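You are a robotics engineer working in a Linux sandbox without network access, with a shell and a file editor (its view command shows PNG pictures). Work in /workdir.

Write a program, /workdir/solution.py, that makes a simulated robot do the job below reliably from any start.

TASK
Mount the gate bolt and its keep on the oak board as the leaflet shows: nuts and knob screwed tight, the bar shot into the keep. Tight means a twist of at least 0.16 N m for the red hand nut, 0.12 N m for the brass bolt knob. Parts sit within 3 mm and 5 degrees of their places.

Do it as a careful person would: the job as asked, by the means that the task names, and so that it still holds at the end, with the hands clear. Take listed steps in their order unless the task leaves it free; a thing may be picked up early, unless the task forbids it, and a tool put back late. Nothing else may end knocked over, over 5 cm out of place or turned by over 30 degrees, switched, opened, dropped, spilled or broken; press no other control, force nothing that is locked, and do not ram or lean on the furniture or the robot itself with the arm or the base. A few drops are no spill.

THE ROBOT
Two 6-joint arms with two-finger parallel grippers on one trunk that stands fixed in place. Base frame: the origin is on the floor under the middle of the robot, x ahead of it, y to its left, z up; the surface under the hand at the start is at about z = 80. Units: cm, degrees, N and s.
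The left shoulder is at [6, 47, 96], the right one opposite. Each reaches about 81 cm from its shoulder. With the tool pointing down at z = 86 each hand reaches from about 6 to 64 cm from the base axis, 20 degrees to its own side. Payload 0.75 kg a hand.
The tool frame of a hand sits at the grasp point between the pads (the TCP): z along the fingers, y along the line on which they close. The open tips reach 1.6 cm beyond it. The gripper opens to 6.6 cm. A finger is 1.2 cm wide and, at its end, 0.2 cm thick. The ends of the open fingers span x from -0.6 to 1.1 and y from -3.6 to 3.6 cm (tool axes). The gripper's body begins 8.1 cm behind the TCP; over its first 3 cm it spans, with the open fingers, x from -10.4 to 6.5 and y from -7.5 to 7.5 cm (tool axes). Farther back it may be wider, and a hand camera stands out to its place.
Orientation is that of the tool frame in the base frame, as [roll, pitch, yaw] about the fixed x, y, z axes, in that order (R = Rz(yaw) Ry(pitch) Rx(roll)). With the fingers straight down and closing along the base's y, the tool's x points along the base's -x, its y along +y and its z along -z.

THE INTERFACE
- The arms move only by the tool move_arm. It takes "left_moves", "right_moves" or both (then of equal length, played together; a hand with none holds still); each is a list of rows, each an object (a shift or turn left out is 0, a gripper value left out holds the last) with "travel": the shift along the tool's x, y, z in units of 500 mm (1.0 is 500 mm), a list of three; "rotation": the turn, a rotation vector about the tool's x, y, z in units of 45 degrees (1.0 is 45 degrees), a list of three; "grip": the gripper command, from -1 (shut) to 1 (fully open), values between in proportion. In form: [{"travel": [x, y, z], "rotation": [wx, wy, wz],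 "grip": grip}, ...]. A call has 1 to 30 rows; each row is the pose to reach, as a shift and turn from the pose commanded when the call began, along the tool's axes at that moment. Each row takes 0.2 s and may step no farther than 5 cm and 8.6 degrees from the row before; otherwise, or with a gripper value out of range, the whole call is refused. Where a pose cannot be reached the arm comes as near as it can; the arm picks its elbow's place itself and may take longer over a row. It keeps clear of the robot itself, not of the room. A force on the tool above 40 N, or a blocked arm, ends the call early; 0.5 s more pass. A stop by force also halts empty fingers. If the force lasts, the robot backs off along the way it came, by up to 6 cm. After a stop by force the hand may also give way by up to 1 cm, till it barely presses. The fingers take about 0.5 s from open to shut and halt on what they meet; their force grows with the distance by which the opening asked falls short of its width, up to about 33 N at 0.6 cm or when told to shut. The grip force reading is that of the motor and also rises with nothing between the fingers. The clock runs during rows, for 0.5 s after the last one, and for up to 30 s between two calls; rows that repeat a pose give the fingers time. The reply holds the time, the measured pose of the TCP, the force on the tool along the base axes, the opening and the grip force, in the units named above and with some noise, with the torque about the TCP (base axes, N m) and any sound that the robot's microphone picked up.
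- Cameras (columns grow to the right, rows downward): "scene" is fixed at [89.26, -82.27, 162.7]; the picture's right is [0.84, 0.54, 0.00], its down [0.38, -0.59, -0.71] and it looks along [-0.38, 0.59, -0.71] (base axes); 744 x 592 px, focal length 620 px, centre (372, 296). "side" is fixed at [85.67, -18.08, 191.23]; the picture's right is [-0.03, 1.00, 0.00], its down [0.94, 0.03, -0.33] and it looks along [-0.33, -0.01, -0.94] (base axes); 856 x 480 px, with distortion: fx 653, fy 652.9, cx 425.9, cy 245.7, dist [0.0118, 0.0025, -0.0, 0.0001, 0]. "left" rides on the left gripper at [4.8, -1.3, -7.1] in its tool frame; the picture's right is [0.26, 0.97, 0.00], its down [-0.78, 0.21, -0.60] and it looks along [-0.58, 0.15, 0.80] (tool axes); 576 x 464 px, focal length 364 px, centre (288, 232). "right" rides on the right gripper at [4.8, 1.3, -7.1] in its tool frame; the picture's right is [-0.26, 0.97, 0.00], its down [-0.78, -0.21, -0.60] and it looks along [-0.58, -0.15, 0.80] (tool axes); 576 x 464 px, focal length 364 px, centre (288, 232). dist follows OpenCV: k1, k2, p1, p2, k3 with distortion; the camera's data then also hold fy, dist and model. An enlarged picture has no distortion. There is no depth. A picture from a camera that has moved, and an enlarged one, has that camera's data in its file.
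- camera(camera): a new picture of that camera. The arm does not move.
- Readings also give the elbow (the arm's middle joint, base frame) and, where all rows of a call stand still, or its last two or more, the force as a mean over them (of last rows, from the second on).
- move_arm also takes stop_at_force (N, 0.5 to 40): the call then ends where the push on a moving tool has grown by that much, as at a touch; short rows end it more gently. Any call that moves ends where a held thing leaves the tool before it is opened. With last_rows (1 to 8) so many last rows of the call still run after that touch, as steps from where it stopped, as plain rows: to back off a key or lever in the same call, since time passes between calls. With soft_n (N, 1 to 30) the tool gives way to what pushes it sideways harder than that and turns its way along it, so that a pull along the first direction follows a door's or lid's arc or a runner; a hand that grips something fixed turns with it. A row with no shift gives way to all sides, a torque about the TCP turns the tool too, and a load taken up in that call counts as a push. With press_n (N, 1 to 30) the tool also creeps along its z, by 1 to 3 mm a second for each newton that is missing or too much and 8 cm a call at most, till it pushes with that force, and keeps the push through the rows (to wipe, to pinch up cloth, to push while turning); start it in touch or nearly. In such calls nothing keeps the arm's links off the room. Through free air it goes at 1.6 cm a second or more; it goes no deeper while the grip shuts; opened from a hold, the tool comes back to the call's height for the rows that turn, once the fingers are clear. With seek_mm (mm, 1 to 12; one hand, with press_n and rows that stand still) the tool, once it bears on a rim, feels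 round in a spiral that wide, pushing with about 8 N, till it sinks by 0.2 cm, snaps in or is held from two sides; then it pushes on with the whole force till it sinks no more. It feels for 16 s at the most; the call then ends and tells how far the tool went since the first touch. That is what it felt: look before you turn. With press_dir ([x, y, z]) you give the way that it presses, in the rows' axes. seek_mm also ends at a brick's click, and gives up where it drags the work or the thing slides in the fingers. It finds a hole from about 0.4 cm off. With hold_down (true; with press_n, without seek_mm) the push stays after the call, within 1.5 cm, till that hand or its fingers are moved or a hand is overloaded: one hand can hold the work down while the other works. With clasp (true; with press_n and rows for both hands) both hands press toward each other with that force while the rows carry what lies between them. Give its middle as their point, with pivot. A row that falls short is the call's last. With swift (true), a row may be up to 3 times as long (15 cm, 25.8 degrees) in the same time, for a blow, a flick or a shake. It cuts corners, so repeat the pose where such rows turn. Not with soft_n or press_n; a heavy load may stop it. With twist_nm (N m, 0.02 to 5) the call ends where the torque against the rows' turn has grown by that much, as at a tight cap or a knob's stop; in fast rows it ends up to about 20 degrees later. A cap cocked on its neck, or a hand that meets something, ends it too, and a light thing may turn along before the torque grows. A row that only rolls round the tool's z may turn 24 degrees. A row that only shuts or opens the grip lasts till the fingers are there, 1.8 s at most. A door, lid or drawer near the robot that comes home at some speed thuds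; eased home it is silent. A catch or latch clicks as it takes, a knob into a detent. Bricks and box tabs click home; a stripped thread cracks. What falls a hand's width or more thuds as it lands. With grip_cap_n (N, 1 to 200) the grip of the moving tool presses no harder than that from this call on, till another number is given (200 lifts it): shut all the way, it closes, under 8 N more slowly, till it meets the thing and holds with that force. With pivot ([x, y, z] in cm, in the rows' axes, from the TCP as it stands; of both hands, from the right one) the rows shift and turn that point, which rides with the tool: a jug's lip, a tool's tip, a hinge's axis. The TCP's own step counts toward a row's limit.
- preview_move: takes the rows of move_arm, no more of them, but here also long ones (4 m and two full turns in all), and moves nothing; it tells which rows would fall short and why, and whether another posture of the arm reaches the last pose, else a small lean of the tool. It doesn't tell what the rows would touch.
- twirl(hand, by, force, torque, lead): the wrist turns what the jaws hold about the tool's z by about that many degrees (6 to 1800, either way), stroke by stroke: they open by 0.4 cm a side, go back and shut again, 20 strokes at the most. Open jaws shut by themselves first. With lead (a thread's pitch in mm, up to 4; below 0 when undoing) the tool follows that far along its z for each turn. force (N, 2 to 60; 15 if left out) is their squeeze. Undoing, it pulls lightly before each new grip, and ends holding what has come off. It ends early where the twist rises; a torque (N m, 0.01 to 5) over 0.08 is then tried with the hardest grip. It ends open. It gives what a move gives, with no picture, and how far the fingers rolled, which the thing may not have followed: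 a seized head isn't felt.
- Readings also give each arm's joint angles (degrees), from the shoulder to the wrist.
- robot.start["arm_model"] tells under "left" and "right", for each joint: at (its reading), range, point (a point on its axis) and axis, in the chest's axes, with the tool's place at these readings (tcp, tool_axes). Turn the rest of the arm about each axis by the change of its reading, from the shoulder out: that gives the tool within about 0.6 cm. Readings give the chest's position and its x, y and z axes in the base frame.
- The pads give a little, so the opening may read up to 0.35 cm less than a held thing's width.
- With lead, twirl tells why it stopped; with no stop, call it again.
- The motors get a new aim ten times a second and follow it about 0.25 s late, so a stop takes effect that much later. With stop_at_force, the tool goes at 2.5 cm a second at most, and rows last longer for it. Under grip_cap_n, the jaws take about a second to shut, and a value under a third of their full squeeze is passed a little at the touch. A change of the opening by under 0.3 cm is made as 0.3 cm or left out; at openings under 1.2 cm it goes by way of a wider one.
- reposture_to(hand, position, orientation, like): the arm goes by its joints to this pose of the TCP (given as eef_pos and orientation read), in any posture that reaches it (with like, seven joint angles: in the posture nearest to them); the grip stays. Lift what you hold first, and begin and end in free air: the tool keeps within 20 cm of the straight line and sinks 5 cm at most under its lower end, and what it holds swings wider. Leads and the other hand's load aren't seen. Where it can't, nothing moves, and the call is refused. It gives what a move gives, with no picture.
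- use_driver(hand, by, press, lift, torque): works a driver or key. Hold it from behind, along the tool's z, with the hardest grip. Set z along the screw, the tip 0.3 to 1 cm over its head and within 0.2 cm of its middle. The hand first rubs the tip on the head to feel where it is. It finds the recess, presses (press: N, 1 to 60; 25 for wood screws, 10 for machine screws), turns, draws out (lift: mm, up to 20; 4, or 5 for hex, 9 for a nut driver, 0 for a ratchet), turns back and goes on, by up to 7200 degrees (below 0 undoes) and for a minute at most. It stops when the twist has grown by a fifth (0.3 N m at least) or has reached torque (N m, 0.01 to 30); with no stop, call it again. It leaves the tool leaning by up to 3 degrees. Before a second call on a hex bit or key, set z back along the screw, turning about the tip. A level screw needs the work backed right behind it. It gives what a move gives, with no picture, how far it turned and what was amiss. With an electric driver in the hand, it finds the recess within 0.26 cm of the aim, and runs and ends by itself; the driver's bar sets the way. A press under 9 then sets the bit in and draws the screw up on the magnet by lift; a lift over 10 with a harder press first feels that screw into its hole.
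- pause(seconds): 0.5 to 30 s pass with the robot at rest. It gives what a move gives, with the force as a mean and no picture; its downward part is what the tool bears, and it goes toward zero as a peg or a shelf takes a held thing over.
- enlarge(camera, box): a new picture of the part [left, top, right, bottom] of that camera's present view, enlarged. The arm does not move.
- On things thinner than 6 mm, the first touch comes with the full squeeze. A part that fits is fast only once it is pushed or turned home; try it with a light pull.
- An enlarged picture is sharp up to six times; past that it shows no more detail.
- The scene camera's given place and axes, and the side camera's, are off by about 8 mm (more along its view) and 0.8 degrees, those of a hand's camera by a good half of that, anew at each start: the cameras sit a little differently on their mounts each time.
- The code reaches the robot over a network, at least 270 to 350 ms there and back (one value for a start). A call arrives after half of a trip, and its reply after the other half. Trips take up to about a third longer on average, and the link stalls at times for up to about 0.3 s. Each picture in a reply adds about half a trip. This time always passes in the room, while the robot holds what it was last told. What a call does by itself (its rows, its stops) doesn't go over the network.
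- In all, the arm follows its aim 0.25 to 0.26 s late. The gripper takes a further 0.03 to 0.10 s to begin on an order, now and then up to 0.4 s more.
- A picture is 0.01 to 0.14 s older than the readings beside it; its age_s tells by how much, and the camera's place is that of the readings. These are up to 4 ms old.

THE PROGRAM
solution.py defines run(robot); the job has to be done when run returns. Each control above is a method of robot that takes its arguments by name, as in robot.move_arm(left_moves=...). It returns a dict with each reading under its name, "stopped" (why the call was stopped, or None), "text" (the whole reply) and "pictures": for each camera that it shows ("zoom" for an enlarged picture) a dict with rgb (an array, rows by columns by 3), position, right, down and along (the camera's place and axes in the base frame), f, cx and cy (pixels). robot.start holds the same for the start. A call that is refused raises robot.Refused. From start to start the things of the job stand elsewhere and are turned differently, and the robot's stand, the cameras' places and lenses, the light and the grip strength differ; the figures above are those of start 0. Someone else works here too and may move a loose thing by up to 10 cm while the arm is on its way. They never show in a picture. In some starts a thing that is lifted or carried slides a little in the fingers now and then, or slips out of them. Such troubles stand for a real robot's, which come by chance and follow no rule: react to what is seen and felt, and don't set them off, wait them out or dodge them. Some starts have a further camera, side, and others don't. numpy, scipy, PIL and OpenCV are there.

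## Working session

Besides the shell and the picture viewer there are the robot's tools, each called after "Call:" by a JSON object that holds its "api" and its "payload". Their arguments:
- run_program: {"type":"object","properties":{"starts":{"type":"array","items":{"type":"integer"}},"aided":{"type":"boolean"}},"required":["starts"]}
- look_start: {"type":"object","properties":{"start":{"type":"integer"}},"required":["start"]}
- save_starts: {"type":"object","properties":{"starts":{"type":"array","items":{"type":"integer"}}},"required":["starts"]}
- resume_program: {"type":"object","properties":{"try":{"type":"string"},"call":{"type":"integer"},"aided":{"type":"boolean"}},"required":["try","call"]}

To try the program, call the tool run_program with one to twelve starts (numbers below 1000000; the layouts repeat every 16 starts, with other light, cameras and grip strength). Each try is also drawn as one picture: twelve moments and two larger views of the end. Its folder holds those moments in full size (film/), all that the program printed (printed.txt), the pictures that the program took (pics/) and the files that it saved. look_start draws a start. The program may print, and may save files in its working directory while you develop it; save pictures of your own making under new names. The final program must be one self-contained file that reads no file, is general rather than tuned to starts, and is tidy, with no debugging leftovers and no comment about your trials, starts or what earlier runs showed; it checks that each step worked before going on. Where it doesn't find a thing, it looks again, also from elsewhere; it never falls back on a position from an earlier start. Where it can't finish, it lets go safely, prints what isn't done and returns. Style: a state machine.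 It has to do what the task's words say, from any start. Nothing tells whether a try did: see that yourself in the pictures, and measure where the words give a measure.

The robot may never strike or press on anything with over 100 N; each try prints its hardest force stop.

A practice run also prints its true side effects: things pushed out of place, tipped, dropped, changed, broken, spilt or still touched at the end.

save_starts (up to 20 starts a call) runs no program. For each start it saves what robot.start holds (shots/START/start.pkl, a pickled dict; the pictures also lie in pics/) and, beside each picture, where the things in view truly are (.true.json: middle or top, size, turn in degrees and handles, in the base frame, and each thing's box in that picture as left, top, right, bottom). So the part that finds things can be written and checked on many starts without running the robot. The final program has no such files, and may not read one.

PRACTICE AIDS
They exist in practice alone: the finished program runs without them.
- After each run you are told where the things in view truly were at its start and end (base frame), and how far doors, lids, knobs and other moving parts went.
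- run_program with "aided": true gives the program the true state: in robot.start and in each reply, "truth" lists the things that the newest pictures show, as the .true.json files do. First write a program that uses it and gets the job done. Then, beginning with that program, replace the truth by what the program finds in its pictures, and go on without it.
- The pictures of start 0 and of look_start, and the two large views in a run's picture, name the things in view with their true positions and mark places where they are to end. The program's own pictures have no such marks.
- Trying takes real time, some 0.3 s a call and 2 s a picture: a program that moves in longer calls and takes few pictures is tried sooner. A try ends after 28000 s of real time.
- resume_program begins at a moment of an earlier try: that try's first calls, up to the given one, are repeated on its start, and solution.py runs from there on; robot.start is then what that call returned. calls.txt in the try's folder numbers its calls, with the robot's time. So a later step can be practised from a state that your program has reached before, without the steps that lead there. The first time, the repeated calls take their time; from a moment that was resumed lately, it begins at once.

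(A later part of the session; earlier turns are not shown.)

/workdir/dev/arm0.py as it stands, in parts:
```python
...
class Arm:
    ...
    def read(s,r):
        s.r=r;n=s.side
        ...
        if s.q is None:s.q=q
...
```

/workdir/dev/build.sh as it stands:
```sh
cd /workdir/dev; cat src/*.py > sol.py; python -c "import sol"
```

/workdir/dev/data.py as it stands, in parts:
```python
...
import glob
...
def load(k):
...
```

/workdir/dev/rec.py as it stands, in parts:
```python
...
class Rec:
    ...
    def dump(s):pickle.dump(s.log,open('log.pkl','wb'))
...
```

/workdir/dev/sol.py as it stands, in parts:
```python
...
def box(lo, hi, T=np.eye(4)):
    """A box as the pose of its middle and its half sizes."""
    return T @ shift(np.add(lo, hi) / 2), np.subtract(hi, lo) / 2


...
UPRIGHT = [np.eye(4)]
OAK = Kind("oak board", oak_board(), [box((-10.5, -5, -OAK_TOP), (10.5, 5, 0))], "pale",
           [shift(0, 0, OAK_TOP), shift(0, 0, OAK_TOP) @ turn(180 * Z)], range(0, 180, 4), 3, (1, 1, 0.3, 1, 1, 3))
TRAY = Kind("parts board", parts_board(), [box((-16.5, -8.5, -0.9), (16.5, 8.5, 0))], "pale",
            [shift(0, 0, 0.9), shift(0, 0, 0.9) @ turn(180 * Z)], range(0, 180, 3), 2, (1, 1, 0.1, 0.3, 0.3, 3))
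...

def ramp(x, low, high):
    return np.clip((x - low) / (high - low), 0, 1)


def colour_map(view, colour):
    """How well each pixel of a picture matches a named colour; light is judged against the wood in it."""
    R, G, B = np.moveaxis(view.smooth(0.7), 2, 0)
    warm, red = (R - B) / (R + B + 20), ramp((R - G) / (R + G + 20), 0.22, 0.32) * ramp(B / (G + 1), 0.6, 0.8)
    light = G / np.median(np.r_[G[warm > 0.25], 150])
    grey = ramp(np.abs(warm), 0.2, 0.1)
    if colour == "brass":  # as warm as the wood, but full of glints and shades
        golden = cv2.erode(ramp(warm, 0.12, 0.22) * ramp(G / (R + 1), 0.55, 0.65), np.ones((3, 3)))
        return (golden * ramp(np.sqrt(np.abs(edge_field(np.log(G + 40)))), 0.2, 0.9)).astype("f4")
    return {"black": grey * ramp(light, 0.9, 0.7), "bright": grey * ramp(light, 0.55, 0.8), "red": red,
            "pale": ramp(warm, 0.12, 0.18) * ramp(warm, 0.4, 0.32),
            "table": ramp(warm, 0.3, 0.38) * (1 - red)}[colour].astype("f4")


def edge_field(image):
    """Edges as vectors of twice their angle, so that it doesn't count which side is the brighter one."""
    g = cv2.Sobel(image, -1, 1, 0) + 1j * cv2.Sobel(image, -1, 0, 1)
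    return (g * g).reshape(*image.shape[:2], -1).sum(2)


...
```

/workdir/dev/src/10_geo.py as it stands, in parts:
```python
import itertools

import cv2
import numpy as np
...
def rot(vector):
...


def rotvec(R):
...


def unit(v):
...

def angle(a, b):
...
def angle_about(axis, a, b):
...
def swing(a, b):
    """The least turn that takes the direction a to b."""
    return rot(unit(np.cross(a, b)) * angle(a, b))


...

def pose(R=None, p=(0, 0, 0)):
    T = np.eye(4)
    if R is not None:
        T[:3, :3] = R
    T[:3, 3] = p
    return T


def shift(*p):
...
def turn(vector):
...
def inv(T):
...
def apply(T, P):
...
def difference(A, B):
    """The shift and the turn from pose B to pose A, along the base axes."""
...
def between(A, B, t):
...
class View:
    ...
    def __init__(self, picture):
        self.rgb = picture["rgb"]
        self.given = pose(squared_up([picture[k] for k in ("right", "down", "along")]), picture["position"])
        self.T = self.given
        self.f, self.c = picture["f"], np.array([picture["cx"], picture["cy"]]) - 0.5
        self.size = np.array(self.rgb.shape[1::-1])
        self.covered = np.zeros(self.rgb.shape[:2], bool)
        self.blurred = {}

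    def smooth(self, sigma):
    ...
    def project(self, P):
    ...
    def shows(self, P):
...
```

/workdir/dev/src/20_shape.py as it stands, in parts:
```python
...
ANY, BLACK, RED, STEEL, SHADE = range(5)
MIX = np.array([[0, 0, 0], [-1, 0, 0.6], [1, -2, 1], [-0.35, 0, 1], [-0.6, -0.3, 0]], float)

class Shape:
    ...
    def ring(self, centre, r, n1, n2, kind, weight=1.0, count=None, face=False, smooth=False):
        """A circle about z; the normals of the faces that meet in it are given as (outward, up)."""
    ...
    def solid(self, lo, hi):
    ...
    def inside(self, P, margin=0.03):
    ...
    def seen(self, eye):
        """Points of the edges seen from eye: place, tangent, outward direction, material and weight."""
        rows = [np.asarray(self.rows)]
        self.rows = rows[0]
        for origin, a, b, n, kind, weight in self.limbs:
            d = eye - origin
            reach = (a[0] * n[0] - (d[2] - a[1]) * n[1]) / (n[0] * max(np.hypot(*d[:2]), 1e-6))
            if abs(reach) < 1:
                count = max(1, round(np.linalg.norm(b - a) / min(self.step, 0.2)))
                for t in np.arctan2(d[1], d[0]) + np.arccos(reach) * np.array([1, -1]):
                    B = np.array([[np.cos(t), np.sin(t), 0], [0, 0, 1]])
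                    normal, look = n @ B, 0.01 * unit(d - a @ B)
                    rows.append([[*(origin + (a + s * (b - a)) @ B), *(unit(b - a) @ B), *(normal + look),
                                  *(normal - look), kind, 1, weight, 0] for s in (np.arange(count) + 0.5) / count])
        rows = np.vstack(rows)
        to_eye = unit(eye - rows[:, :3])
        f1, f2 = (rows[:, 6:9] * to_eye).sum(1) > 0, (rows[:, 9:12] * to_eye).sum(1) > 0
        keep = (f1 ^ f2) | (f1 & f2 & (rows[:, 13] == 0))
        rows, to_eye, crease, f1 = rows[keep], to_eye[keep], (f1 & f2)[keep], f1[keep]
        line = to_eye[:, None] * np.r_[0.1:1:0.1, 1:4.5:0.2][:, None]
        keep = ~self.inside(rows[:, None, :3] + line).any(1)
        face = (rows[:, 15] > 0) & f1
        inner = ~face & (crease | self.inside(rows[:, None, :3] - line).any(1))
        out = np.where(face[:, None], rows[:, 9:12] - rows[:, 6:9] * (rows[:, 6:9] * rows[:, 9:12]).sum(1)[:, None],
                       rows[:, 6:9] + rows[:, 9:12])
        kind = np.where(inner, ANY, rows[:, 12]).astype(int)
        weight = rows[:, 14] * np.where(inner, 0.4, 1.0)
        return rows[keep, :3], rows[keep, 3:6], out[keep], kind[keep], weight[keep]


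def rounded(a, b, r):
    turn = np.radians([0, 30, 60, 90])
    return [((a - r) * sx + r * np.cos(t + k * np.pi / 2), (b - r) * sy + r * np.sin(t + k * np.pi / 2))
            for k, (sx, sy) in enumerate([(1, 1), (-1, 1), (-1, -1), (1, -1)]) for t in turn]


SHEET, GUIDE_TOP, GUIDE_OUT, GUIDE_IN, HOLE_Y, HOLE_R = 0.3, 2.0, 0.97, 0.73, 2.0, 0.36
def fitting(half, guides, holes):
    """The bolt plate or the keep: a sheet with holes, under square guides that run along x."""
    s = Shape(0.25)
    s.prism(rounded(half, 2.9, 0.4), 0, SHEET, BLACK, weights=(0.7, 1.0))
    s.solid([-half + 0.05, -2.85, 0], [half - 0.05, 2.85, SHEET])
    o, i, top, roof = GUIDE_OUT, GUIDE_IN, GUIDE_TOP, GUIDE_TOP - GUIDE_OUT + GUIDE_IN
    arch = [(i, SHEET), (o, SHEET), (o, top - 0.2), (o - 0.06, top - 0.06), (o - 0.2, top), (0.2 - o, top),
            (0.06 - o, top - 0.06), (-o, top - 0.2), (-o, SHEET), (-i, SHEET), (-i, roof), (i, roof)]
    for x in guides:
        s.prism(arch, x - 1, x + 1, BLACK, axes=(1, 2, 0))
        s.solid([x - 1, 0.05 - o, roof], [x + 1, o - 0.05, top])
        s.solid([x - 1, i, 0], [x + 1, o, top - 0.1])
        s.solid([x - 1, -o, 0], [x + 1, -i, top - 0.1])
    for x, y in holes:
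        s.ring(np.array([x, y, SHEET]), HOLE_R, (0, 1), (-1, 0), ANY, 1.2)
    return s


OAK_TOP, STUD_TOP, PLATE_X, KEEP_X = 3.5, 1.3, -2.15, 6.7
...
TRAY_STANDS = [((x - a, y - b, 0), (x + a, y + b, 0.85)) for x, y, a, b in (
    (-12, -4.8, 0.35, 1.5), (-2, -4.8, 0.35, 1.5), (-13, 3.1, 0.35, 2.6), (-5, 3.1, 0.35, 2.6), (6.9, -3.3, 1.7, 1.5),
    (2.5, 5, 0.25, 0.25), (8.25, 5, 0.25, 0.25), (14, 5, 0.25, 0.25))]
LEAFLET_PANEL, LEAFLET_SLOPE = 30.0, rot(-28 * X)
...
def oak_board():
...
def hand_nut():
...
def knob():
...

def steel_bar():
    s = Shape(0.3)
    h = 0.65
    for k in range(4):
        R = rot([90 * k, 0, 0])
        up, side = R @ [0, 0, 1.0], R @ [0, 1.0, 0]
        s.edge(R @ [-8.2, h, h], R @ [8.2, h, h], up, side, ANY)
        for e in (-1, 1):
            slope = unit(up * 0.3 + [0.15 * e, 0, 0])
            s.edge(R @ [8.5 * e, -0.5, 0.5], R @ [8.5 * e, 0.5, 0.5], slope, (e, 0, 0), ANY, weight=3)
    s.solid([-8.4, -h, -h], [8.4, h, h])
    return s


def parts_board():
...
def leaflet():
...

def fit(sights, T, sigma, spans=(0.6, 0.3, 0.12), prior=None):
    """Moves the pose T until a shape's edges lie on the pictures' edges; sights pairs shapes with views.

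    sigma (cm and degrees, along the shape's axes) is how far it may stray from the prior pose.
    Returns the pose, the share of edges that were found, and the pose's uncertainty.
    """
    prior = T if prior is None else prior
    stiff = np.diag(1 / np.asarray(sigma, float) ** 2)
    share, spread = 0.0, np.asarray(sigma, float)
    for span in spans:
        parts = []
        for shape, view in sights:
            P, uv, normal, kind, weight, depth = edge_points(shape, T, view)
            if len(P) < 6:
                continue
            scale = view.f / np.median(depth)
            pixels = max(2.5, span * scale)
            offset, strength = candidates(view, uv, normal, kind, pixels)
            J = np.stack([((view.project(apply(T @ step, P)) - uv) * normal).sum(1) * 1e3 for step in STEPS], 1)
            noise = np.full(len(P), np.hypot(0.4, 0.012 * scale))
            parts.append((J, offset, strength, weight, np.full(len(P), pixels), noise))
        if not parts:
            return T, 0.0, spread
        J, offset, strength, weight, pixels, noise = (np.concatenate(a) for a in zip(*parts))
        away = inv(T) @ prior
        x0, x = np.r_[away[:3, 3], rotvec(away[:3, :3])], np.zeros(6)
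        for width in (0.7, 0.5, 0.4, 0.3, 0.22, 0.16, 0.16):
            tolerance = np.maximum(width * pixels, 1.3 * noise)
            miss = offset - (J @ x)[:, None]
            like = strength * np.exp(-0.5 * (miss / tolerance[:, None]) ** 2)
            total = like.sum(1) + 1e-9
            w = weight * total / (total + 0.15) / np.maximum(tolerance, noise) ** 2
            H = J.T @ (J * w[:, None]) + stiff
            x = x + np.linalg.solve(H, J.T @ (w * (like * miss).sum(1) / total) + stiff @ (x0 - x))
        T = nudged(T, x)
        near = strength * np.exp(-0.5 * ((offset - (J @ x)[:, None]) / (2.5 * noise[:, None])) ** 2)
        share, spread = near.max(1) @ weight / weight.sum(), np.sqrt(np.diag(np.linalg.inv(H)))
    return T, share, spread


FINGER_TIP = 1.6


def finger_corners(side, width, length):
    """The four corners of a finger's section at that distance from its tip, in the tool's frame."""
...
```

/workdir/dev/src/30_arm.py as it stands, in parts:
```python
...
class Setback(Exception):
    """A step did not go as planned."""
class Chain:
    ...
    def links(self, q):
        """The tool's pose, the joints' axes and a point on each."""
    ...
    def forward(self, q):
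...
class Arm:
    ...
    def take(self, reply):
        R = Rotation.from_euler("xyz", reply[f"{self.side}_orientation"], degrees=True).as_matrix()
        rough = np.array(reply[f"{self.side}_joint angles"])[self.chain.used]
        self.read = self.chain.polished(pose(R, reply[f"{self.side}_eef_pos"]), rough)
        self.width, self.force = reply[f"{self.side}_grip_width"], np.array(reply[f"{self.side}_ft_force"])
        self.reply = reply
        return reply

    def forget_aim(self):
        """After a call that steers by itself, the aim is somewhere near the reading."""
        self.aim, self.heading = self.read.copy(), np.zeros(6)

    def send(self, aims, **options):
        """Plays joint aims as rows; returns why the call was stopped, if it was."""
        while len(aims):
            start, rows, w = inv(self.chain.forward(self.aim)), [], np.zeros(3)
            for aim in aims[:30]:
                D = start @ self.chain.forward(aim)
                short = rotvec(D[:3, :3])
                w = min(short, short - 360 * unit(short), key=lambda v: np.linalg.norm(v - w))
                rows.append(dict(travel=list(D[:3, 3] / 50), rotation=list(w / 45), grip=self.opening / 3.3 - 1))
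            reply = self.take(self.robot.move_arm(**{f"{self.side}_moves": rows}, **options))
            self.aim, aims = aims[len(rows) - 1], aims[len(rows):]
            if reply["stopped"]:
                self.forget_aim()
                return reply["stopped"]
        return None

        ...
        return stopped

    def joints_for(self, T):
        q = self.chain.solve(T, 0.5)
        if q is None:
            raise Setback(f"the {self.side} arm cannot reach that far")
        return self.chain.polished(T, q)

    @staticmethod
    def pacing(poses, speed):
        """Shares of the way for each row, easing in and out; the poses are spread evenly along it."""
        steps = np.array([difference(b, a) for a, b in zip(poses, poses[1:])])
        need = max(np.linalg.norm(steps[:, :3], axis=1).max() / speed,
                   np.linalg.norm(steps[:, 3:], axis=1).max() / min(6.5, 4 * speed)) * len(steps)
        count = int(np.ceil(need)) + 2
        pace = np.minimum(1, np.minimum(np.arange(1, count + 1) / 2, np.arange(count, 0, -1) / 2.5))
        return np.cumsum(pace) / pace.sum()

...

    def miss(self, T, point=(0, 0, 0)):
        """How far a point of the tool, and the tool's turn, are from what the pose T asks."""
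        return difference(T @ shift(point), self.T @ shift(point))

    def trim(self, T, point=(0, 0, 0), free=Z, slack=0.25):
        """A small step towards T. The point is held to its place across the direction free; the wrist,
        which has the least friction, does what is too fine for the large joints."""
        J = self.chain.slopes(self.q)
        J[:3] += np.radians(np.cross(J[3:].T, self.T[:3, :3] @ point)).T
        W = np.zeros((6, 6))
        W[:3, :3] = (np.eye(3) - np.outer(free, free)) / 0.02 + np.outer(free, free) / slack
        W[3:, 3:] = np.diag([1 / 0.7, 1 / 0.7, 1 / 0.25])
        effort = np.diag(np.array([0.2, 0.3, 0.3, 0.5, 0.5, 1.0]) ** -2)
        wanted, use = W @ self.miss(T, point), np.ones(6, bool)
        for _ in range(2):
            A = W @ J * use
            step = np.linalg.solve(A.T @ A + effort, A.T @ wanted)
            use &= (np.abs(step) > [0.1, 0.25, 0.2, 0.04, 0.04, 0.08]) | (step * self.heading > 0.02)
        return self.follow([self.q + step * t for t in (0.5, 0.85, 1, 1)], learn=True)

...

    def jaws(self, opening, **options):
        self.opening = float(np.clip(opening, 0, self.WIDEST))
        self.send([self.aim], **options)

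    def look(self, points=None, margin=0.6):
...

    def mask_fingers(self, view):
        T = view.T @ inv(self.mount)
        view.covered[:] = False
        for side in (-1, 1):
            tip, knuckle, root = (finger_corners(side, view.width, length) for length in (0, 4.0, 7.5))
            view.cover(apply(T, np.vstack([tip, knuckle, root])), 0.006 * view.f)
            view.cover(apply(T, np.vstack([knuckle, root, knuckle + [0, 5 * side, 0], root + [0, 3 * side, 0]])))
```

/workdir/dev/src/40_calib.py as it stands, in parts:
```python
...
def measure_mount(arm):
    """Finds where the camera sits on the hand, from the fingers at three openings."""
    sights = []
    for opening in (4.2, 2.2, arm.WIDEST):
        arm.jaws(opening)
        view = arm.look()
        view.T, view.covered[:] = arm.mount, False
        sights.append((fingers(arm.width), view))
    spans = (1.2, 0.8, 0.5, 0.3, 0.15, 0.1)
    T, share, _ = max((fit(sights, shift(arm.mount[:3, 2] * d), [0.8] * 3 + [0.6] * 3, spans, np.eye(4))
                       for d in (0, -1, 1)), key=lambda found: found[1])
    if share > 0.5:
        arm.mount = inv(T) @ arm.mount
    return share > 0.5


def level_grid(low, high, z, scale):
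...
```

View /tmp/a.png

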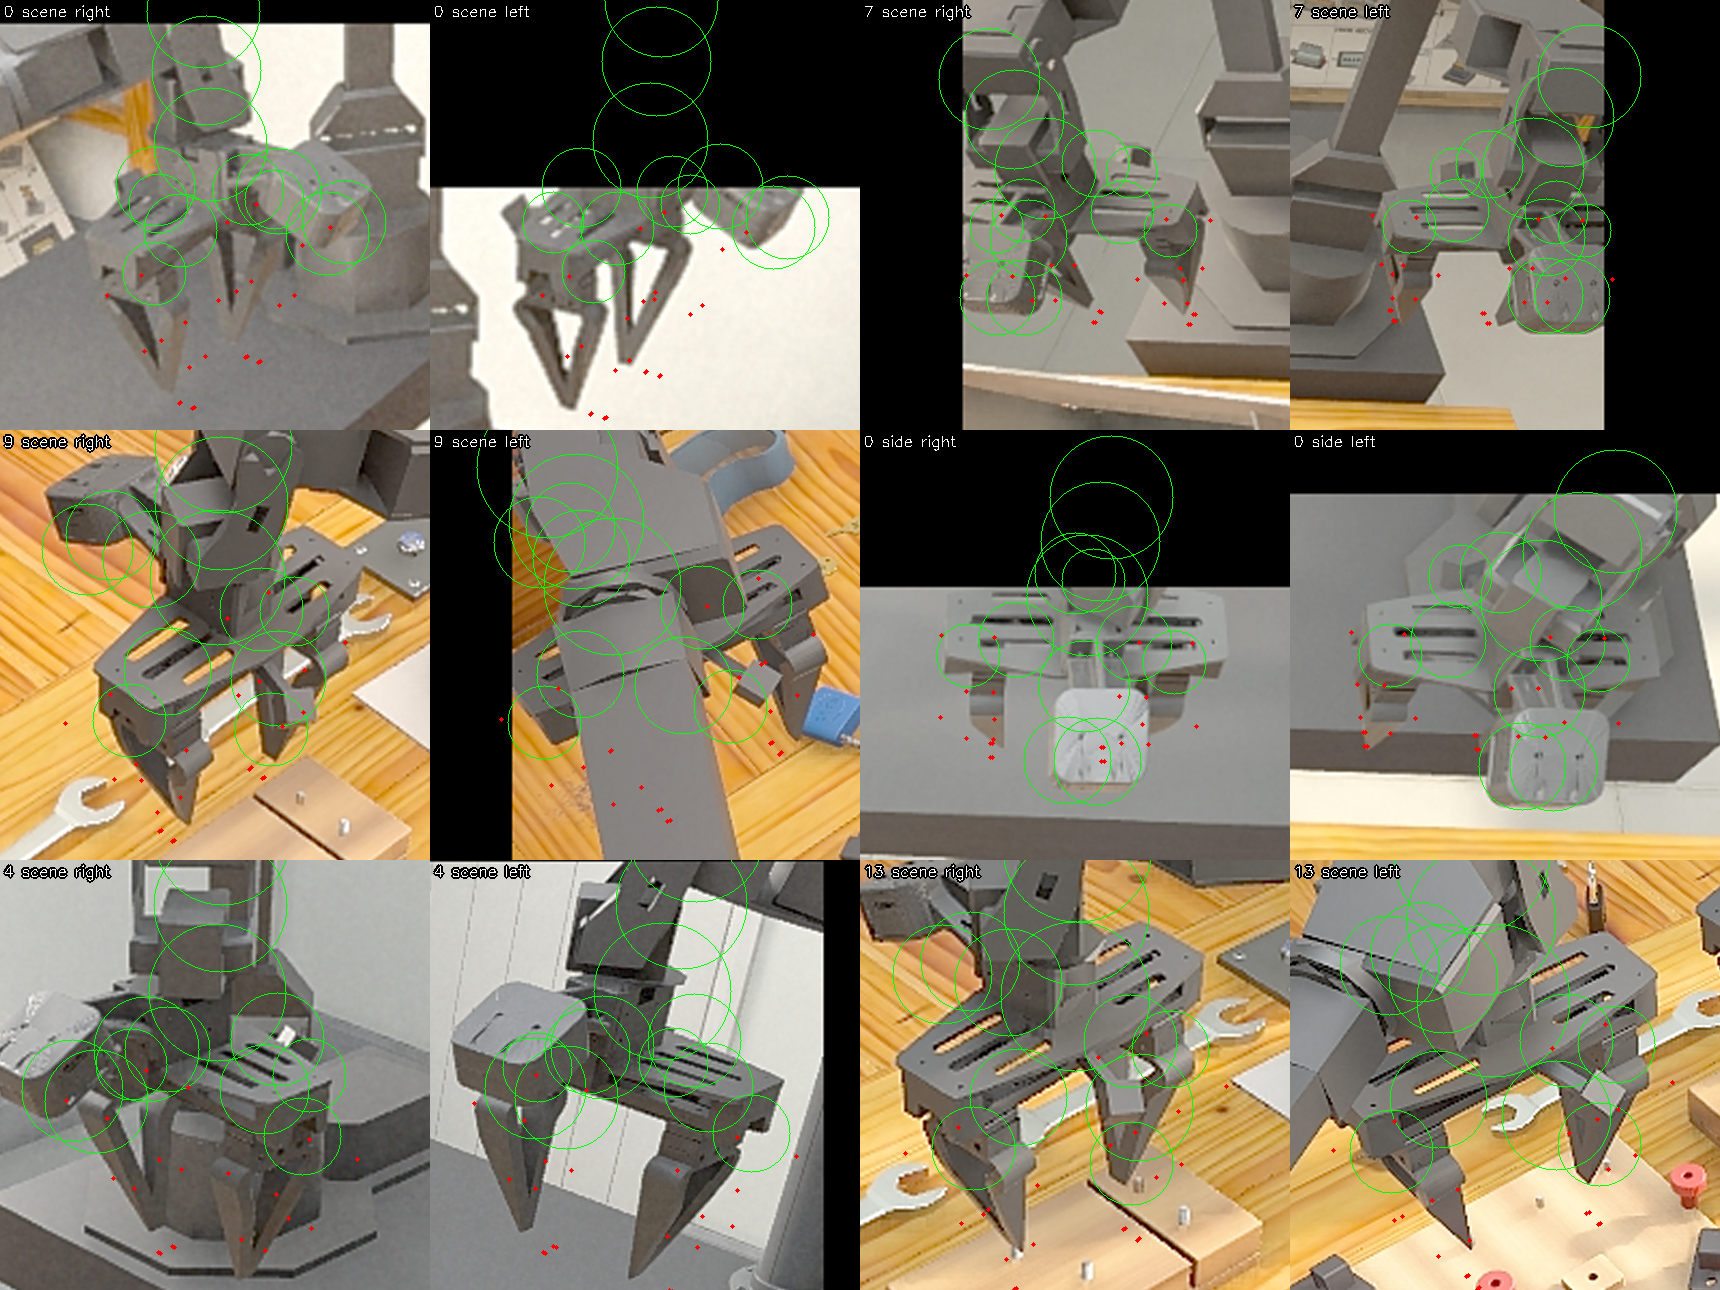

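```bash
cd /workdir && python - <<'E'
p='dev/src/10_geo.py';s=open(p).read()
s=s.replace("import itertools\n","import itertools\nfrom dataclasses import dataclass\n")
s=s.replace('''    return rot(unit(np.cross(a, b)) * angle(a, b))
''','''    axis = np.cross(a, b)
    return rot(unit(axis if np.linalg.norm(axis) > 1e-6 else np.cross(a, [0.6, 0.8, 0.01])) * angle(a, b))
''')
s=s.replace('''def pose(R=None''','''def ramp(x, low, high):
    return np.clip((x - low) / (high - low), 0, 1)


def pose(R=None''')
s=s.replace("        self.blurred = {}\n","        self.blurred, self.colours = {}, {}\n")
open(p,'w').write(s)

p='dev/src/20_shape.py';s=open(p).read()
s=s.replace('''        line = to_eye[:, None] * np.r_[0.1:1:0.1, 1:4.5:0.2][:, None]
''','''        line = to_eye[:, None] * SIGHT_LINE
''')
s=s.replace('''MIX = np.array''','''SIGHT_LINE = np.r_[0.1:1:0.1, 1:4.5:0.2][:, None]
MIX = np.array''')
s=s.replace('''def rounded(a, b, r):''','''class Group:
    """Shapes at given poses that are fitted as one; screens are further shapes that only hide them."""

    def __init__(self, members, screens=()):
        self.members, self.screens = list(members), list(screens)

    def seen(self, eye):
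        found = []
        for i, (shape, T) in enumerate(self.members):
            P, D, out, kind, weight = shape.seen(apply(inv(T), eye))
            P, free = apply(T, P), np.ones(len(P), bool)
            line = P[:, None] + unit(eye - P)[:, None] * SIGHT_LINE
            for other, place in self.members[:i] + self.members[i + 1:] + self.screens:
                free &= ~other.inside(apply(inv(place), line)).any(1)
            found.append([a[free] for a in (P, D @ T[:3, :3].T, out @ T[:3, :3].T, kind, weight)])
        return [np.concatenate(a) for a in zip(*found)]


def rounded(a, b, r):''')
s=s.replace("def steel_bar():","def steel_bar(hole):")
s=s.replace('''    s.solid([-8.4, -h, -h], [8.4, h, h])
''','''    if hole:
        s.ring(h * Z, 0.32, (0, 1), (-1, 0), ANY, 4.0, count=16)
    s.solid([-8.4, -h, -h], [8.4, h, h])
''')
s=s.replace('''def fit(sights, T, sigma, spans=(0.6, 0.3, 0.12), prior=None):''','''def fit(sights, T, sigma, spans, prior=None, frame=np.eye(4)):''')
s=s.replace('''    sigma (cm and degrees, along the shape's axes) is how far it may stray from the prior pose.
    Returns the pose, the share of edges that were found, and the pose's uncertainty.
''','''    sigma (cm and degrees, at and along a frame in the shape) is how far it may stray from the prior pose,
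    and spans are how far the edges are sought in each round. Returns the pose and the share of edges found.
''')
s=s.replace('''    stiff = np.diag(1 / np.asarray(sigma, float) ** 2)
    share, spread = 0.0, np.asarray(sigma, float)
''','''    R, p = frame[:3, :3], frame[:3, 3]
    A = np.block([[R.T, np.radians(np.cross(p, R.T))], [np.zeros((3, 3)), R.T]]) / np.asarray(sigma)[:, None]
    stiff, share = A.T @ A, 0.0
''')
s=s.replace("return T, 0.0, spread","return T, 0.0")
s=s.replace('''        share, spread = near.max(1) @ weight / weight.sum(), np.sqrt(np.diag(np.linalg.inv(H)))
    return T, share, spread''','''        share = near.max(1) @ weight / weight.sum()
    return T, share''')
open(p,'w').write(s)

p='dev/src/40_calib.py';s=open(p).read()
s=s.replace('''    T, share, _ = max((fit(sights, shift(arm.mount[:3, 2] * d), [0.8] * 3 + [0.6] * 3, spans, np.eye(4))
                       for d in (0, -1, 1)), key=lambda found: found[1])''','''    T, share = surest(fit(sights, shift(arm.mount[:3, 2] * d), [0.8] * 3 + [0.6] * 3, spans, np.eye(4))
                      for d in (0, -1, 1))''')
open(p,'w').write(s)
p='dev/src/20_shape.py';s=open(p).read()
s=s.replace('''FINGER_TIP = 1.6
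''','''def surest(fits):
    return max(fits, key=lambda found: found[1], default=(None, 0.0))


FINGER_TIP = 1.6
''')
open(p,'w').write(s)

p='dev/src/30_arm.py';s=open(p).read()
a=s.index("    def send(self");b=s.index("    def joints_for")
s=s[:a]+'''    def play(self, rows, **options):
        """One call of rows (shift, turn); true if a torque that was asked for ended it."""
        moves = [dict(travel=list(p / 50), rotation=list(w / 45), grip=self.opening / 3.3 - 1) for p, w in rows]
        stopped = self.take(self.robot.move_arm(**{f"{self.side}_moves": moves}, **options))["stopped"]
        if stopped:
            self.aim, self.heading = self.read.copy(), np.zeros(6)
            if "torque" not in stopped or "twist_nm" not in options:
                raise Setback(f"the {self.side} arm {stopped}")
        return bool(stopped)

    def send(self, aims, **options):
        while len(aims):
            start, rows, w = inv(self.chain.forward(self.aim)), [], np.zeros(3)
            for aim in aims[:30]:
                D = start @ self.chain.forward(aim)
                short = rotvec(D[:3, :3])
                w = min(short, short - 360 * unit(short), key=lambda v: np.linalg.norm(v - w))
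                rows.append((D[:3, 3], w))
            if self.play(rows, **options):
                return True
            self.aim, aims = aims[len(rows) - 1], aims[len(rows):]
        return False

    def follow(self, path, learn=False, **options):
        """Takes the joints along a path, each aimed ahead by what its friction holds it back."""
        last, lead, aims = self.q, self.aim - self.read, []
        moved = np.zeros(6, bool)
        for i, q in enumerate(path):
            moving = np.abs(q - last) > 0.02
            self.heading, last = np.where(moving, np.sign(q - last), self.heading), np.where(moving, q, last)
            moved |= moving
            gain = 0.65 if i < len(path) - 1 else 1.0
            lead = lead + gain * moved * (self.heading * self.FRICTION - lead)
            aims.append(last - self.offsets + lead)
        stopped = self.send(aims, **options)
        if learn and not stopped:
            self.aim = self.aim - 0.5 * np.clip(path[-1] - self.q, -0.8, 0.8) * moved
        return stopped

    def roll(self, degrees, rests=1):
        """Turns the last joint alone, after the jaws have reached their opening."""
        turns = np.r_[np.linspace(0, degrees, int(abs(degrees) / 22) + 2), [degrees] * rests]
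        self.play([(np.zeros(3), w * Z) for w in turns])
        self.aim[5] += degrees
        self.heading[5] = np.sign(degrees)

'''+s[b:]
a=s.index("    def forget_aim");b=s.index("    def play(")
s=s[:a]+s[b:]
a=s.index("    @staticmethod\n    def pacing");b=s.index("    def miss(")
s=s[:a]+'''    def paced(self, route, speed):
        """Rows along a finely sampled route of joint angles, easing in and out; speed is in cm a row."""
        poses = [self.chain.forward(q) for q in route]
        steps = np.array([difference(b, a) for a, b in zip(poses, poses[1:])])
        effort = np.maximum(np.linalg.norm(steps[:, :3], axis=1) / speed,
                            np.linalg.norm(steps[:, 3:], axis=1) / min(6.5, 4 * speed))
        way = np.r_[0, np.cumsum(effort + 1e-6)]
        count = int(np.ceil(way[-1])) + 2
        pace = np.minimum(1, np.minimum(np.arange(1, count + 1) / 2, np.arange(count, 0, -1) / 2.5))
        marks = np.cumsum(pace) / pace.sum() * way[-1]
        return list(np.stack([np.interp(marks, way, joint) for joint in np.transpose(route)], 1))

    def slide_to(self, T, speed=1.5, learn=False):
        """Moves the tool along a straight line."""
        start = self.T
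        path = self.paced([self.q] + [self.joints_for(between(start, T, t / 8)) for t in range(1, 9)], speed)
        self.follow(path + path[-1:], learn)

'''+s[b:]
s=s.replace("        return self.follow([self.q + step * t for t in (0.5, 0.85, 1, 1)], learn=True)","        self.follow([self.q + step * t for t in (0.5, 0.85, 1, 1)], learn=True)")
s=s.replace('''    def jaws(self, opening, **options):
        self.opening = float(np.clip(opening, 0, self.WIDEST))
        self.send([self.aim], **options)
''','''    def jaws(self, opening, force=200):
        self.opening = float(np.clip(opening, 0, self.WIDEST))
        self.play([(np.zeros(3), np.zeros(3))], grip_cap_n=force)

    @property
    def twist(self):
        """The torque with which the hand turns what it holds about the fingers' axis."""
        return -self.T[:3, 2] @ self.reply[f"{self.side}_moment"]
''')
s=s.replace("        self.width, self.force = reply[f\"{self.side}_grip_width\"], np.array(reply[f\"{self.side}_ft_force\"])\n        self.reply = reply\n","        self.width, self.reply = reply[f\"{self.side}_grip_width\"], reply\n")
s=s.replace('''    def mask_fingers(self, view):''','''    def bulk(self, q, opening):
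        """The hand and the forearm at these joint angles, as balls (x, y, z, radius) with a margin."""
        T, _, joints = self.chain.links(q)
        balls = [[*p, 0] for side in (-1, 1) for length in (0.45, 1.1, 2, 3.2, 4.5, 6)
                 for p in finger_corners(side, opening, length)]
        for side in (-1, 1):
            balls += [[0, side * (opening / 2 + 2.2), -6.5, 2.2], [0, side * 2.8, -9.3, 2.7],
                      [-0.5, side * 5.7, -9.3, 2.2], [0.5, side * 5.7, -9.3, 2.2], [-8.3, side * 0.8, -10.4, 2.9]]
        balls = np.array(balls + [[-4.5, 0, -11.3, 2.9], [5.5, -1.3 * self.sign, -7.9, 1.6], [0, 0, -13, 3.7],
                                  [0, 0, -17, 3.5]])
        forearm = [[*(joints[4] + t * (joints[2] - joints[4])), 4] for t in (0, 0.25, 0.5, 0.75)]
        return np.vstack([np.c_[apply(T, balls[:, :3]), balls[:, 3]], forearm])

    def mask_fingers(self, view):''')
open(p,'w').write(s)
E
cat > dev/src/50_find.py <<'E'


# ---------------------------------------------------------------- finding things

def box(lo, hi, T=np.eye(4)):
    """A box as the pose of its middle and its half sizes."""
    return T @ shift(np.add(lo, hi) / 2), np.subtract(hi, lo) / 2


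def rod(radius, lo, hi):
    return box((-radius, -radius, lo), (radius, radius, hi))


def corners(boxes, T=np.eye(4)):
    signs = np.array(list(itertools.product((-1, 1), repeat=3)))
    return np.vstack([apply(T @ middle, signs * half) for middle, half in boxes])


def fitting_boxes(half, guides):
    return [box((-half, -2.9, 0), (half, 2.9, SHEET))] + [
        box((x - 1, -GUIDE_OUT, 0), (x + 1, GUIDE_OUT, GUIDE_TOP)) for x in guides]


@dataclass(eq=False)
class Kind:
    """What a thing looks like, and how it is searched for."""
    name: str
    shape: Shape
    boxes: list
    colour: str
    rests: list  # the poses in which it may lie on a level, the usual one first
    height: float  # at which its outline is seen from above
    yaws: range
    scale: float  # of the search, in points a cm
    sigma: tuple
    sure: float  # the share of its edges that has to be found


ABOUT = [np.eye(4), turn(180 * Z)]
OAK = Kind("oak board", oak_board(), [box((-10.5, -5, -OAK_TOP), (10.5, 5, 0))], "pale",
           [shift(0, 0, OAK_TOP) @ T for T in ABOUT], OAK_TOP, range(0, 180, 4), 3, (1, 1, 0.3, 0.3, 0.3, 3), 0.5)
TRAY = Kind("parts board", parts_board(),
            [box((-16.5, -8.5, -0.9), (16.5, 8.5, 0))] + [box(*stand) for stand in TRAY_STANDS], "pale",
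            [shift(0, 0, 0.9) @ T for T in ABOUT], 0.9, range(0, 180, 3), 2, (1, 1, 0.01, 0.01, 0.01, 3), 0.45)
LEAFLET = Kind("leaflet", leaflet(),
               [box((-21, 0, 0), (21, 0.4, LEAFLET_PANEL), pose(LEAFLET_SLOPE, (0, -9.65, 0))),
                box((-21, -9.65, 0), (21, 9.65, 0.3))], "bright",
               [np.eye(4)], 0.2, range(-120, -59, 4), 1.5, (3, 3, 0.1, 0.2, 0.2, 4), 0.55)
PLATE = Kind("bolt plate", fitting(6.5, (-5, 5), ((-1, 2), (1, -2))), fitting_boxes(6.5, (-5, 5)), "black",
             [shift(0, 0, 1.1), shift(0, 0, 0.2)], 1.5, range(0, 180, 6), 4, (1, 1, 1, 9, 9, 4), 0.62)
KEEP = Kind("keep", fitting(1.5, (0,), ((0, 2), (0, -2))), fitting_boxes(1.5, (0,)), "black",
            [shift(0, 0, 0.9), shift(0, 0, 0.1)], 1.3, range(0, 180, 10), 5, (1, 1, 1, 12, 12, 6), 0.62)
BAR = Kind("bar", steel_bar(False), [box((-8.5, -0.65, -0.65), (8.5, 0.65, 0.65))], "bright",
           [shift(0, 0, 0.8), shift(0, 0, 1.9)], 1.8, range(0, 180, 3), 5, (1, 1, 1, 0.1, 6, 3), 0.62)
NUT = Kind("nut", hand_nut(), [rod(0.65, 0, 1.8), rod(1.19, 1.8, 2.8)], "red",
           [shift(0, 0, 0.4), shift(0, 0, 3.2) @ turn(180 * X)]
           + [turn(yaw * Z) @ shift(-1.7, 0, 1.0) @ turn(73 * Y) for yaw in range(0, 360, 45)],
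           2.4, range(1), 5, (1, 1, 1, 5, 0.2, 0.01), 0.6)
KNOB = Kind("knob", knob(), [rod(0.3, 0, 0.7), rod(0.55, 0.7, 3.2), rod(1.25, 3.2, 4.65)], "brass",
            [shift(-3, 0, 1.3) @ turn(90 * Y), shift(-3, 0, 0.7) @ turn(76 * Y)], 1.3, range(0, 360, 10), 6,
            (0.6, 1, 1, 6, 2, 0.01), 0.42)
BAR_WITH_HOLE = steel_bar(True)


@dataclass(eq=False)
class Thing:
    kind: Kind
    T: np.ndarray

    @property
    def corners(self):
        return corners(self.kind.boxes, self.T)

    @property
    def middle(self):
        return (self.corners.min(0) + self.corners.max(0)) / 2

    @property
    def boxes(self):
        return [(self.T @ middle, half) for middle, half in self.kind.boxes]


def edge_field(image):
    """Edges as vectors of twice their angle, so that it doesn't count which side is the brighter one."""
    g = cv2.Sobel(image, -1, 1, 0) + 1j * cv2.Sobel(image, -1, 0, 1)
    return (g * g).reshape(*image.shape[:2], -1).sum(2)


def colour_map(view, colour):
    """How well each pixel of a picture matches a named colour; light is judged against the wood in it."""
    if not view.colours:
        R, G, B = np.moveaxis(view.smooth(0.7), 2, 0)
        warm, red = (R - B) / (R + B + 20), ramp((R - G) / (R + G + 20), 0.22, 0.32) * ramp(B / (G + 1), 0.6, 0.8)
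        light, grey = G / np.median(np.r_[G[warm > 0.25], 150]), ramp(np.abs(warm), 0.2, 0.1)
        golden = cv2.erode(ramp(warm, 0.12, 0.22) * ramp(G / (R + 1), 0.55, 0.65), np.ones((3, 3)))
        glinting = ramp(np.sqrt(np.abs(edge_field(np.log(G + 40)))), 0.2, 0.9)
        maps = dict(black=grey * ramp(light, 1.1, 0.7), bright=grey * ramp(light, 0.55, 0.8), red=red,
                    pale=ramp(warm, 0.12, 0.18) * ramp(warm, 0.4, 0.32), brass=golden * glinting,
                    table=ramp(warm, 0.2, 0.3) * (1 - red))
        view.colours = {name: (255 * value).astype("u1") for name, value in maps.items()}
    return view.colours[colour]


def plan_view(views, colour, grid):
    """The colour and the edges of all pictures on one level grid; steep, near pictures count most."""
    total, shade, edges = np.full(grid.shape[:2], 1e-3), 0, 0
    for view in views:
        uv = np.clip(view.project(grid), -5, 5000).astype("f4")
        height = view.T[2, 3] - grid[0, 0, 2]
        weight = (height / np.linalg.norm(grid - view.T[:3, 3], axis=2)) ** 8 * (30 / height) ** 2
        weight *= cv2.erode(view.shows(grid).astype("u1"), np.ones((3, 3)))
        field = edge_field(np.log(cv2.remap(view.smooth(0.7), uv, None, cv2.INTER_LINEAR) + 60))
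        total, edges = total + weight, edges + weight * field / (np.abs(field) + 0.6)
        shade = shade + weight * cv2.remap(colour_map(view, colour), uv, None, cv2.INTER_LINEAR) / 255
    return (shade / total).astype("f4"), edges / total


def footprint(boxes, T, scale, margin=1.5):
    """The boxes at that pose as seen from above: a square mask round the origin."""
    half = int((np.linalg.norm(corners(boxes, T)[:, :2], axis=1).max() + margin) * scale)
    mask = np.zeros((2 * half + 1,) * 2, "u1")
    for part in boxes:
        outline = corners([part], T)[:, :2] * scale + half
        cv2.fillConvexPoly(mask, cv2.convexHull((16 * outline).astype("i4")), 255, cv2.LINE_AA, 4)
    return cv2.erode(mask, np.ones((2, 2))).astype("f4") / 255


def under(boxes, grid, margin):
    """Which points of a level grid lie under or over these boxes."""
    mask = np.zeros(grid.shape[:2], "u1")
    scale = 1 / (grid[0, 1, 0] - grid[0, 0, 0])
    for middle, half in boxes:
        outline = (corners([(middle, half + margin)])[:, :2] - grid[0, 0, :2]) * scale
        cv2.fillConvexPoly(mask, cv2.convexHull((16 * outline).astype("i4")), 1, shift=4)
    return mask > 0


def likely_places(kind, views, region, level, count, taken=()):
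    """Where a thing's outline best matches the view from above: poses on that level, with their scores."""
    grid = level_grid(*region, level + kind.height, kind.scale)
    shade, edges = plan_view(views, kind.colour, grid)
    scores = []
    for yaw in kind.yaws:
        body = footprint(kind.boxes, turn(yaw * Z) @ kind.rests[0], kind.scale)
        rim = cv2.dilate(body, np.ones((2 * int(max(2, kind.scale)) + 1,) * 2)) - body
        outline = edge_field(cv2.GaussianBlur(body, (0, 0), 0.6))
        outline /= np.abs(outline).sum()
        layers = (shade, body / body.sum() - 0.7 * rim / rim.sum()), (edges.real, outline.real), (
            edges.imag, outline.imag)
        scores.append(sum(cv2.filter2D(image.astype("f4"), -1, pattern, borderType=cv2.BORDER_CONSTANT)
                          for image, pattern in layers))
    score, best = np.max(scores, 0), np.argmax(scores, 0)
    score[under(taken, grid, 0.1)] = -1
    places = []
    for _ in range(count):
        at = np.unravel_index(score.argmax(), score.shape)
        if score[at] > 0.3:
            places.append((pose(rot(kind.yaws[best[at]] * Z), (*grid[at][:2], level)), score[at]))
        score[np.linalg.norm(grid - grid[at], axis=2) < 2.0] = -1
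    return places


def examine(kind, T, views, shape=None):
    """Fits a thing to the pictures that show it best; its share is judged in each of them by itself."""
    P = corners(kind.boxes, T)
    worth = [view.shows(P).mean() ** 2 * view.f / np.linalg.norm(P.mean(0) - view.T[:3, 3]) ** 2 for view in views]
    sights = [(shape or kind.shape, views[i]) for i in np.argsort(worth)[::-1][:4] if worth[i] > 0.2 * max(worth)]
    T, _ = fit(sights, T, kind.sigma, np.array([1.0, 0.7, 0.5, 0.35, 0.25]) * kind.sigma[1])
    shares = [fit([sight], T, np.minimum(kind.sigma, [0.2] * 3 + [1] * 3), (0.3, 0.2))[1] for sight in sights]
    return T, np.mean(shares or [0])


def search(kind, views, region, level, taken=(), count=3):
    """The likeliest pose of a thing in a region, and the share of its edges that the pictures show."""
    found = []
    for place, score in likely_places(kind, views, region, level, count, taken):
        tries = [examine(kind, place @ rest, views) for rest in kind.rests]
        T, share = tries[np.argmax([share - 0.03 * bool(i) for i, (_, share) in enumerate(tries)])]
        if share > kind.sure:
            found.append((score + share, T, share))
    return max(found, key=lambda f: f[0])[1:] if found else (None, 0.0)


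def hole_up(bar, views):
    """The bar's pose, rolled so that its z comes out of the face with the hole."""
    evidence = []
    for quarter in range(4):
        T = bar @ turn(90 * quarter * X)
        line = apply(T, np.c_[np.linspace(-2, 2, 41), np.zeros(41), np.full(41, 0.65)])
        dips, weights = [0.15], [1.0]
        for view in views:
            to_eye = view.T[:3, 3] - line[20]
            size = unit(to_eye) @ T[:3, 2] * view.f / np.linalg.norm(to_eye)
            if size > 3 and view.shows(line[10:31]).all():
                own, _ = fit([(BAR.shape, view)], T, (0.01, 0.3, 0.3, 0.1, 1, 1), (0.4, 0.25))
                uv = view.project(apply(own @ inv(T), line)).astype("f4")
                light = cv2.remap(view.smooth(0.7), uv[None], None, cv2.INTER_LINEAR)[0, :, 1]
                dips.append(1 - (light[13:28].min() + 10) / (np.percentile(light, 40) + 10))
                weights.append(min(size, 12) ** 2 / 9)
        evidence.append(np.average(dips, weights=weights))
    return bar @ turn(90 * np.argmax(evidence) * X)


class Bench:
    """What is known about the things on the table."""

    def __init__(self):
        self.oak = self.tray = self.leaflet = None
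        self.loose, self.mounted = [], {}  # mounted: name -> Thing with its pose on the oak board
        self.grid = level_grid((14, -50), (70, 54), TABLE, 2)
        self.table, self.front = np.zeros(self.grid.shape[:2], bool), 14.0

    def on_oak(self, name):
        return Thing(self.mounted[name].kind, self.oak.T @ self.mounted[name].T)

    def things(self, but=None):
        """All things but one, which may also be given by its name on the oak board."""
        free = [thing for thing in (self.oak, self.tray, self.leaflet, *self.loose) if thing and thing is not but]
        return free + [self.on_oak(name) for name in self.mounted if name != but]

    def assembly(self, but=None):
        """The shape of the oak board with what is mounted on it."""
        members = [(thing.kind.shape, thing.T) for name, thing in self.mounted.items() if name != but]
        return Group([(OAK.shape, np.eye(4))] + members)

    def survey(self, views, wanted):
        """Finds the boards, the leaflet and the loose parts of the wanted kinds; returns what it missed."""
        wood = plan_view(views, "table", self.grid)[0] > 0.6
        self.front = self.grid[0, np.argmax(wood[40:-40].mean(0) > 0.5), 0]
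        self.table = cv2.morphologyEx(wood.astype("u1"), cv2.MORPH_CLOSE, np.ones((2, 2))) > 0
        region = (self.front - 3, -50), (70, 54)
        finds = [search(OAK, views, region, TABLE)] if not self.mounted else [
            examine(OAK, place @ rest, views, self.assembly())
            for place, _ in likely_places(OAK, views, region, TABLE, 3) for rest in OAK.rests]
        T, share = surest(finds + ([examine(OAK, self.oak.T, views, self.assembly())] if self.oak else []))
        if share < OAK.sure:
            return [OAK]
        self.oak = Thing(OAK, T)
        T, _ = search(TRAY, views, region, TABLE)
        self.tray = self.tray if T is None else Thing(TRAY, T)
        T, _ = search(LEAFLET, views, ((self.front - 1, -90), (75, 90)), TABLE, count=4)
        self.leaflet = self.leaflet if T is None else Thing(LEAFLET, T)
        self.loose, missed = [], []
        for kind in wanted:
            thing = self.find(kind, views, region)
            if thing:
                self.loose.append(thing)
            else:
                missed.append(kind)
        return missed

    def find(self, kind, views, region, but=None):
        """A loose part that is not yet known: on the table, or else on the oak board."""
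        known = [thing for thing in self.things(but) if thing.kind not in (OAK, TRAY, LEAFLET)]
        taken = [part for thing in known if thing.kind.colour == kind.colour for part in thing.boxes]
        beside = self.oak.boxes + (self.leaflet.boxes if self.leaflet else [])
        T, _ = search(kind, views, region, TABLE, taken + beside, 2 if kind is NUT else 4)
        if T is None:
            near = self.oak.corners[:, :2]
            T, _ = search(kind, views, (near.min(0) - 4, near.max(0) + 4), TABLE + OAK_TOP, taken)
        if T is None:
            return None
        return Thing(kind, hole_up(T, views) if kind is BAR else T)
E
bash dev/build.sh; cat > /tmp/d.py <<'E'
import sys;sys.path.insert(0,'/workdir/dev')
from data import *
import time,sol
NAMES={OAK:'oak sample board',TRAY:'gate bolt parts board',PLATE:'bolt plate',KEEP:'bolt keep',BAR:'square steel bar',NUT:'red hand nut',KNOB:'brass bolt knob'}
S=sol.search;shares=[]
def search(kind,*a,**k):
    r=S(kind,*a,**k);shares.append((r[0],r[1]));return r
sol.search=search
for k in map(int,sys.argv[1:]):
    arms,views,TR,scene=load(k);t0=time.time();B=Bench();missed=B.survey(views,[PLATE,KEEP,NUT,NUT,NUT,BAR,KNOB]);o=[]
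    off=B.oak.T[:3,3]-TR[NAMES[OAK]][0]['centre']-[0,0,1.1]
    for th in [B.oak,B.tray]+B.loose:
        if th is None:o.append('NONE');continue
        K=th.kind;c=apply(th.T,(corners(K.boxes).min(0)+corners(K.boxes).max(0))/2)
        t=min(TR[NAMES[K]],key=lambda t:np.linalg.norm(t['centre']-c));d=c-t['centre']-off*[1,1,0]
        sh=[s for T,s in shares if T is not None and np.allclose(T[:3,3],th.T[:3,3])][-1]
        o.append(f"{K.name[-4:]} {sh:.2f} d{np.linalg.norm(d[:2]):.1f}"+(f" t{angle(th.T[:3,2],Z):.0f}:{t['tilt']}" if abs(angle(th.T[:3,2],Z)-t['tilt'])>3 else '')+(f" YAW{angle_about(Z,X,th.T[:3,0]):.0f}" if K in(OAK,TRAY) and th.T[1,0]>0 else ''))
    print(k,f'{time.time()-t0:.0f}s',B.front,B.leaflet is not None,[m.name for m in missed],'|'.join(o))
    pickle.dump(dict(oak=B.oak.T,tray=B.tray.T,leaflet=B.leaflet.T,loose=[(t.kind.name,t.T) for t in B.loose],table=B.table,front=B.front),open(f'/tmp/bench{k}.pkl','wb'))
E
export OMP_NUM_THREADS=1;(python /tmp/d.py 0 1 2 3 4 5 6 7 > /tmp/o1 2>&1 & python /tmp/d.py 8 9 10 11 12 13 14 15 >/tmp/o2 2>&1; wait); cat /tmp/o1 /tmp/o2
```

```text
0 15s 24.0 True [] oard 0.74 d0.0|oard 0.53 d0.4|late 0.83 d0.3|keep 0.80 d0.3|nut 0.90 d0.1|nut 0.90 d0.3 t3:0|nut 0.88 d0.3|bar 0.77 d0.4|knob 0.52 d0.3 t84:90
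1 16s 19.0 True [] oard 0.63 d0.0|oard 0.54 d0.3|late 0.78 d0.5|keep 0.67 d0.4|nut 0.87 d0.2|nut 0.85 d0.4|nut 0.87 d0.3|bar 0.67 d0.5|knob 0.51 d0.0
2 15s 28.5 True [] oard 0.70 d0.0|oard 0.70 d0.3|late 0.84 d0.5|keep 0.82 d0.5|nut 0.90 d0.5|nut 0.90 d0.3|nut 0.89 d0.4|bar 0.74 d0.5|knob 0.61 d0.4 t86:90
3 15s 23.5 True [] oard 0.69 d0.0|oard 0.58 d0.3|late 0.74 d0.4|keep 0.81 d0.3|nut 0.89 d0.5 t3:0|nut 0.85 d0.5|nut 0.83 d0.6|bar 0.71 d0.3|knob 0.55 d0.4
4 15s 29.5 True [] oard 0.69 d0.0|oard 0.66 d0.2|late 0.84 d0.3|keep 0.80 d0.2|nut 0.87 d0.3|nut 0.87 d0.2|nut 0.89 d0.2|bar 0.86 d0.4|knob 0.54 d0.4 t85:90
5 15s 24.0 True [] oard 0.72 d0.0|oard 0.66 d0.3|late 0.78 d0.4|keep 0.81 d0.2|nut 0.89 d0.2|nut 0.87 d0.3|nut 0.90 d0.3|bar 0.72 d0.4 t6:11|knob 0.63 d0.4
6 14s 29.5 True [] oard 0.65 d0.0|oard 0.55 d0.4|late 0.73 d0.6|keep 0.79 d0.2|nut 0.85 d0.4|nut 0.84 d0.4|nut 0.82 d0.3|bar 0.72 d0.6|knob 0.50 d0.4
7 15s 19.5 True [] oard 0.74 d0.0|oard 0.52 d0.3|late 0.82 d0.3|keep 0.84 d0.1|nut 0.90 d0.3|nut 0.89 d0.3|nut 0.90 d0.3|bar 0.71 d0.3|knob 0.66 d0.0
8 13s 34.0 True [] oard 0.68 d0.0|oard 0.64 d0.3|late 0.80 d0.5|keep 0.84 d0.2|nut 0.85 d0.3|nut 0.86 d0.3|nut 0.80 d0.3|bar 0.84 d0.5|knob 0.63 d0.4
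9 16s 19.5 True [] oard 0.72 d0.0|oard 0.63 d0.5|late 0.78 d0.7|keep 0.82 d0.2|nut 0.85 d0.3|nut 0.85 d0.5|nut 0.85 d0.3|bar 0.70 d1.0 t90:101|knob 0.57 d0.2 t91:94
10 15s 19.5 True [] oard 0.75 d0.0|oard 0.54 d0.2|late 0.78 d0.2|keep 0.86 d0.2|nut 0.89 d0.2|nut 0.90 d0.1 t3:0|nut 0.89 d0.2|bar 0.85 d0.1|knob 0.54 d0.3 t86:90
11 14s 24.5 True [] oard 0.70 d0.0|oard 0.68 d0.3|late 0.81 d0.5|keep 0.81 d0.4|nut 0.90 d0.5|nut 0.87 d0.4|nut 0.86 d0.3|bar 0.85 d0.4|knob 0.49 d0.3
12 15s 29.5 True [] oard 0.74 d0.0|oard 0.77 d0.3|late 0.85 d0.3|keep 0.85 d0.2|nut 0.90 d0.4|nut 0.89 d0.4|nut 0.89 d0.5|bar 0.78 d0.2|knob 0.54 d0.3 t85:90
13 14s 29.0 True [] oard 0.69 d0.0|oard 0.60 d0.5|late 0.81 d0.7|keep 0.81 d0.3|nut 0.86 d0.6|nut 0.86 d0.3|nut 0.88 d0.3|bar 0.80 d0.6|knob 0.55 d0.6
14 14s 29.0 True [] oard 0.70 d0.0|oard 0.62 d0.3|late 0.78 d0.6|keep 0.78 d0.4|nut 0.86 d0.4|nut 0.83 d0.4|nut 0.84 d0.3|bar 0.80 d0.2|knob 0.64 d0.1 t89:94
15 15s 23.5 True [] oard 0.68 d0.0|oard 0.61 d0.2|late 0.77 d0.4|keep 0.79 d0.1|nut 0.87 d0.4|nut 0.85 d0.3|nut 0.84 d0.5|bar 0.74 d0.4|knob 0.52 d0.5
```

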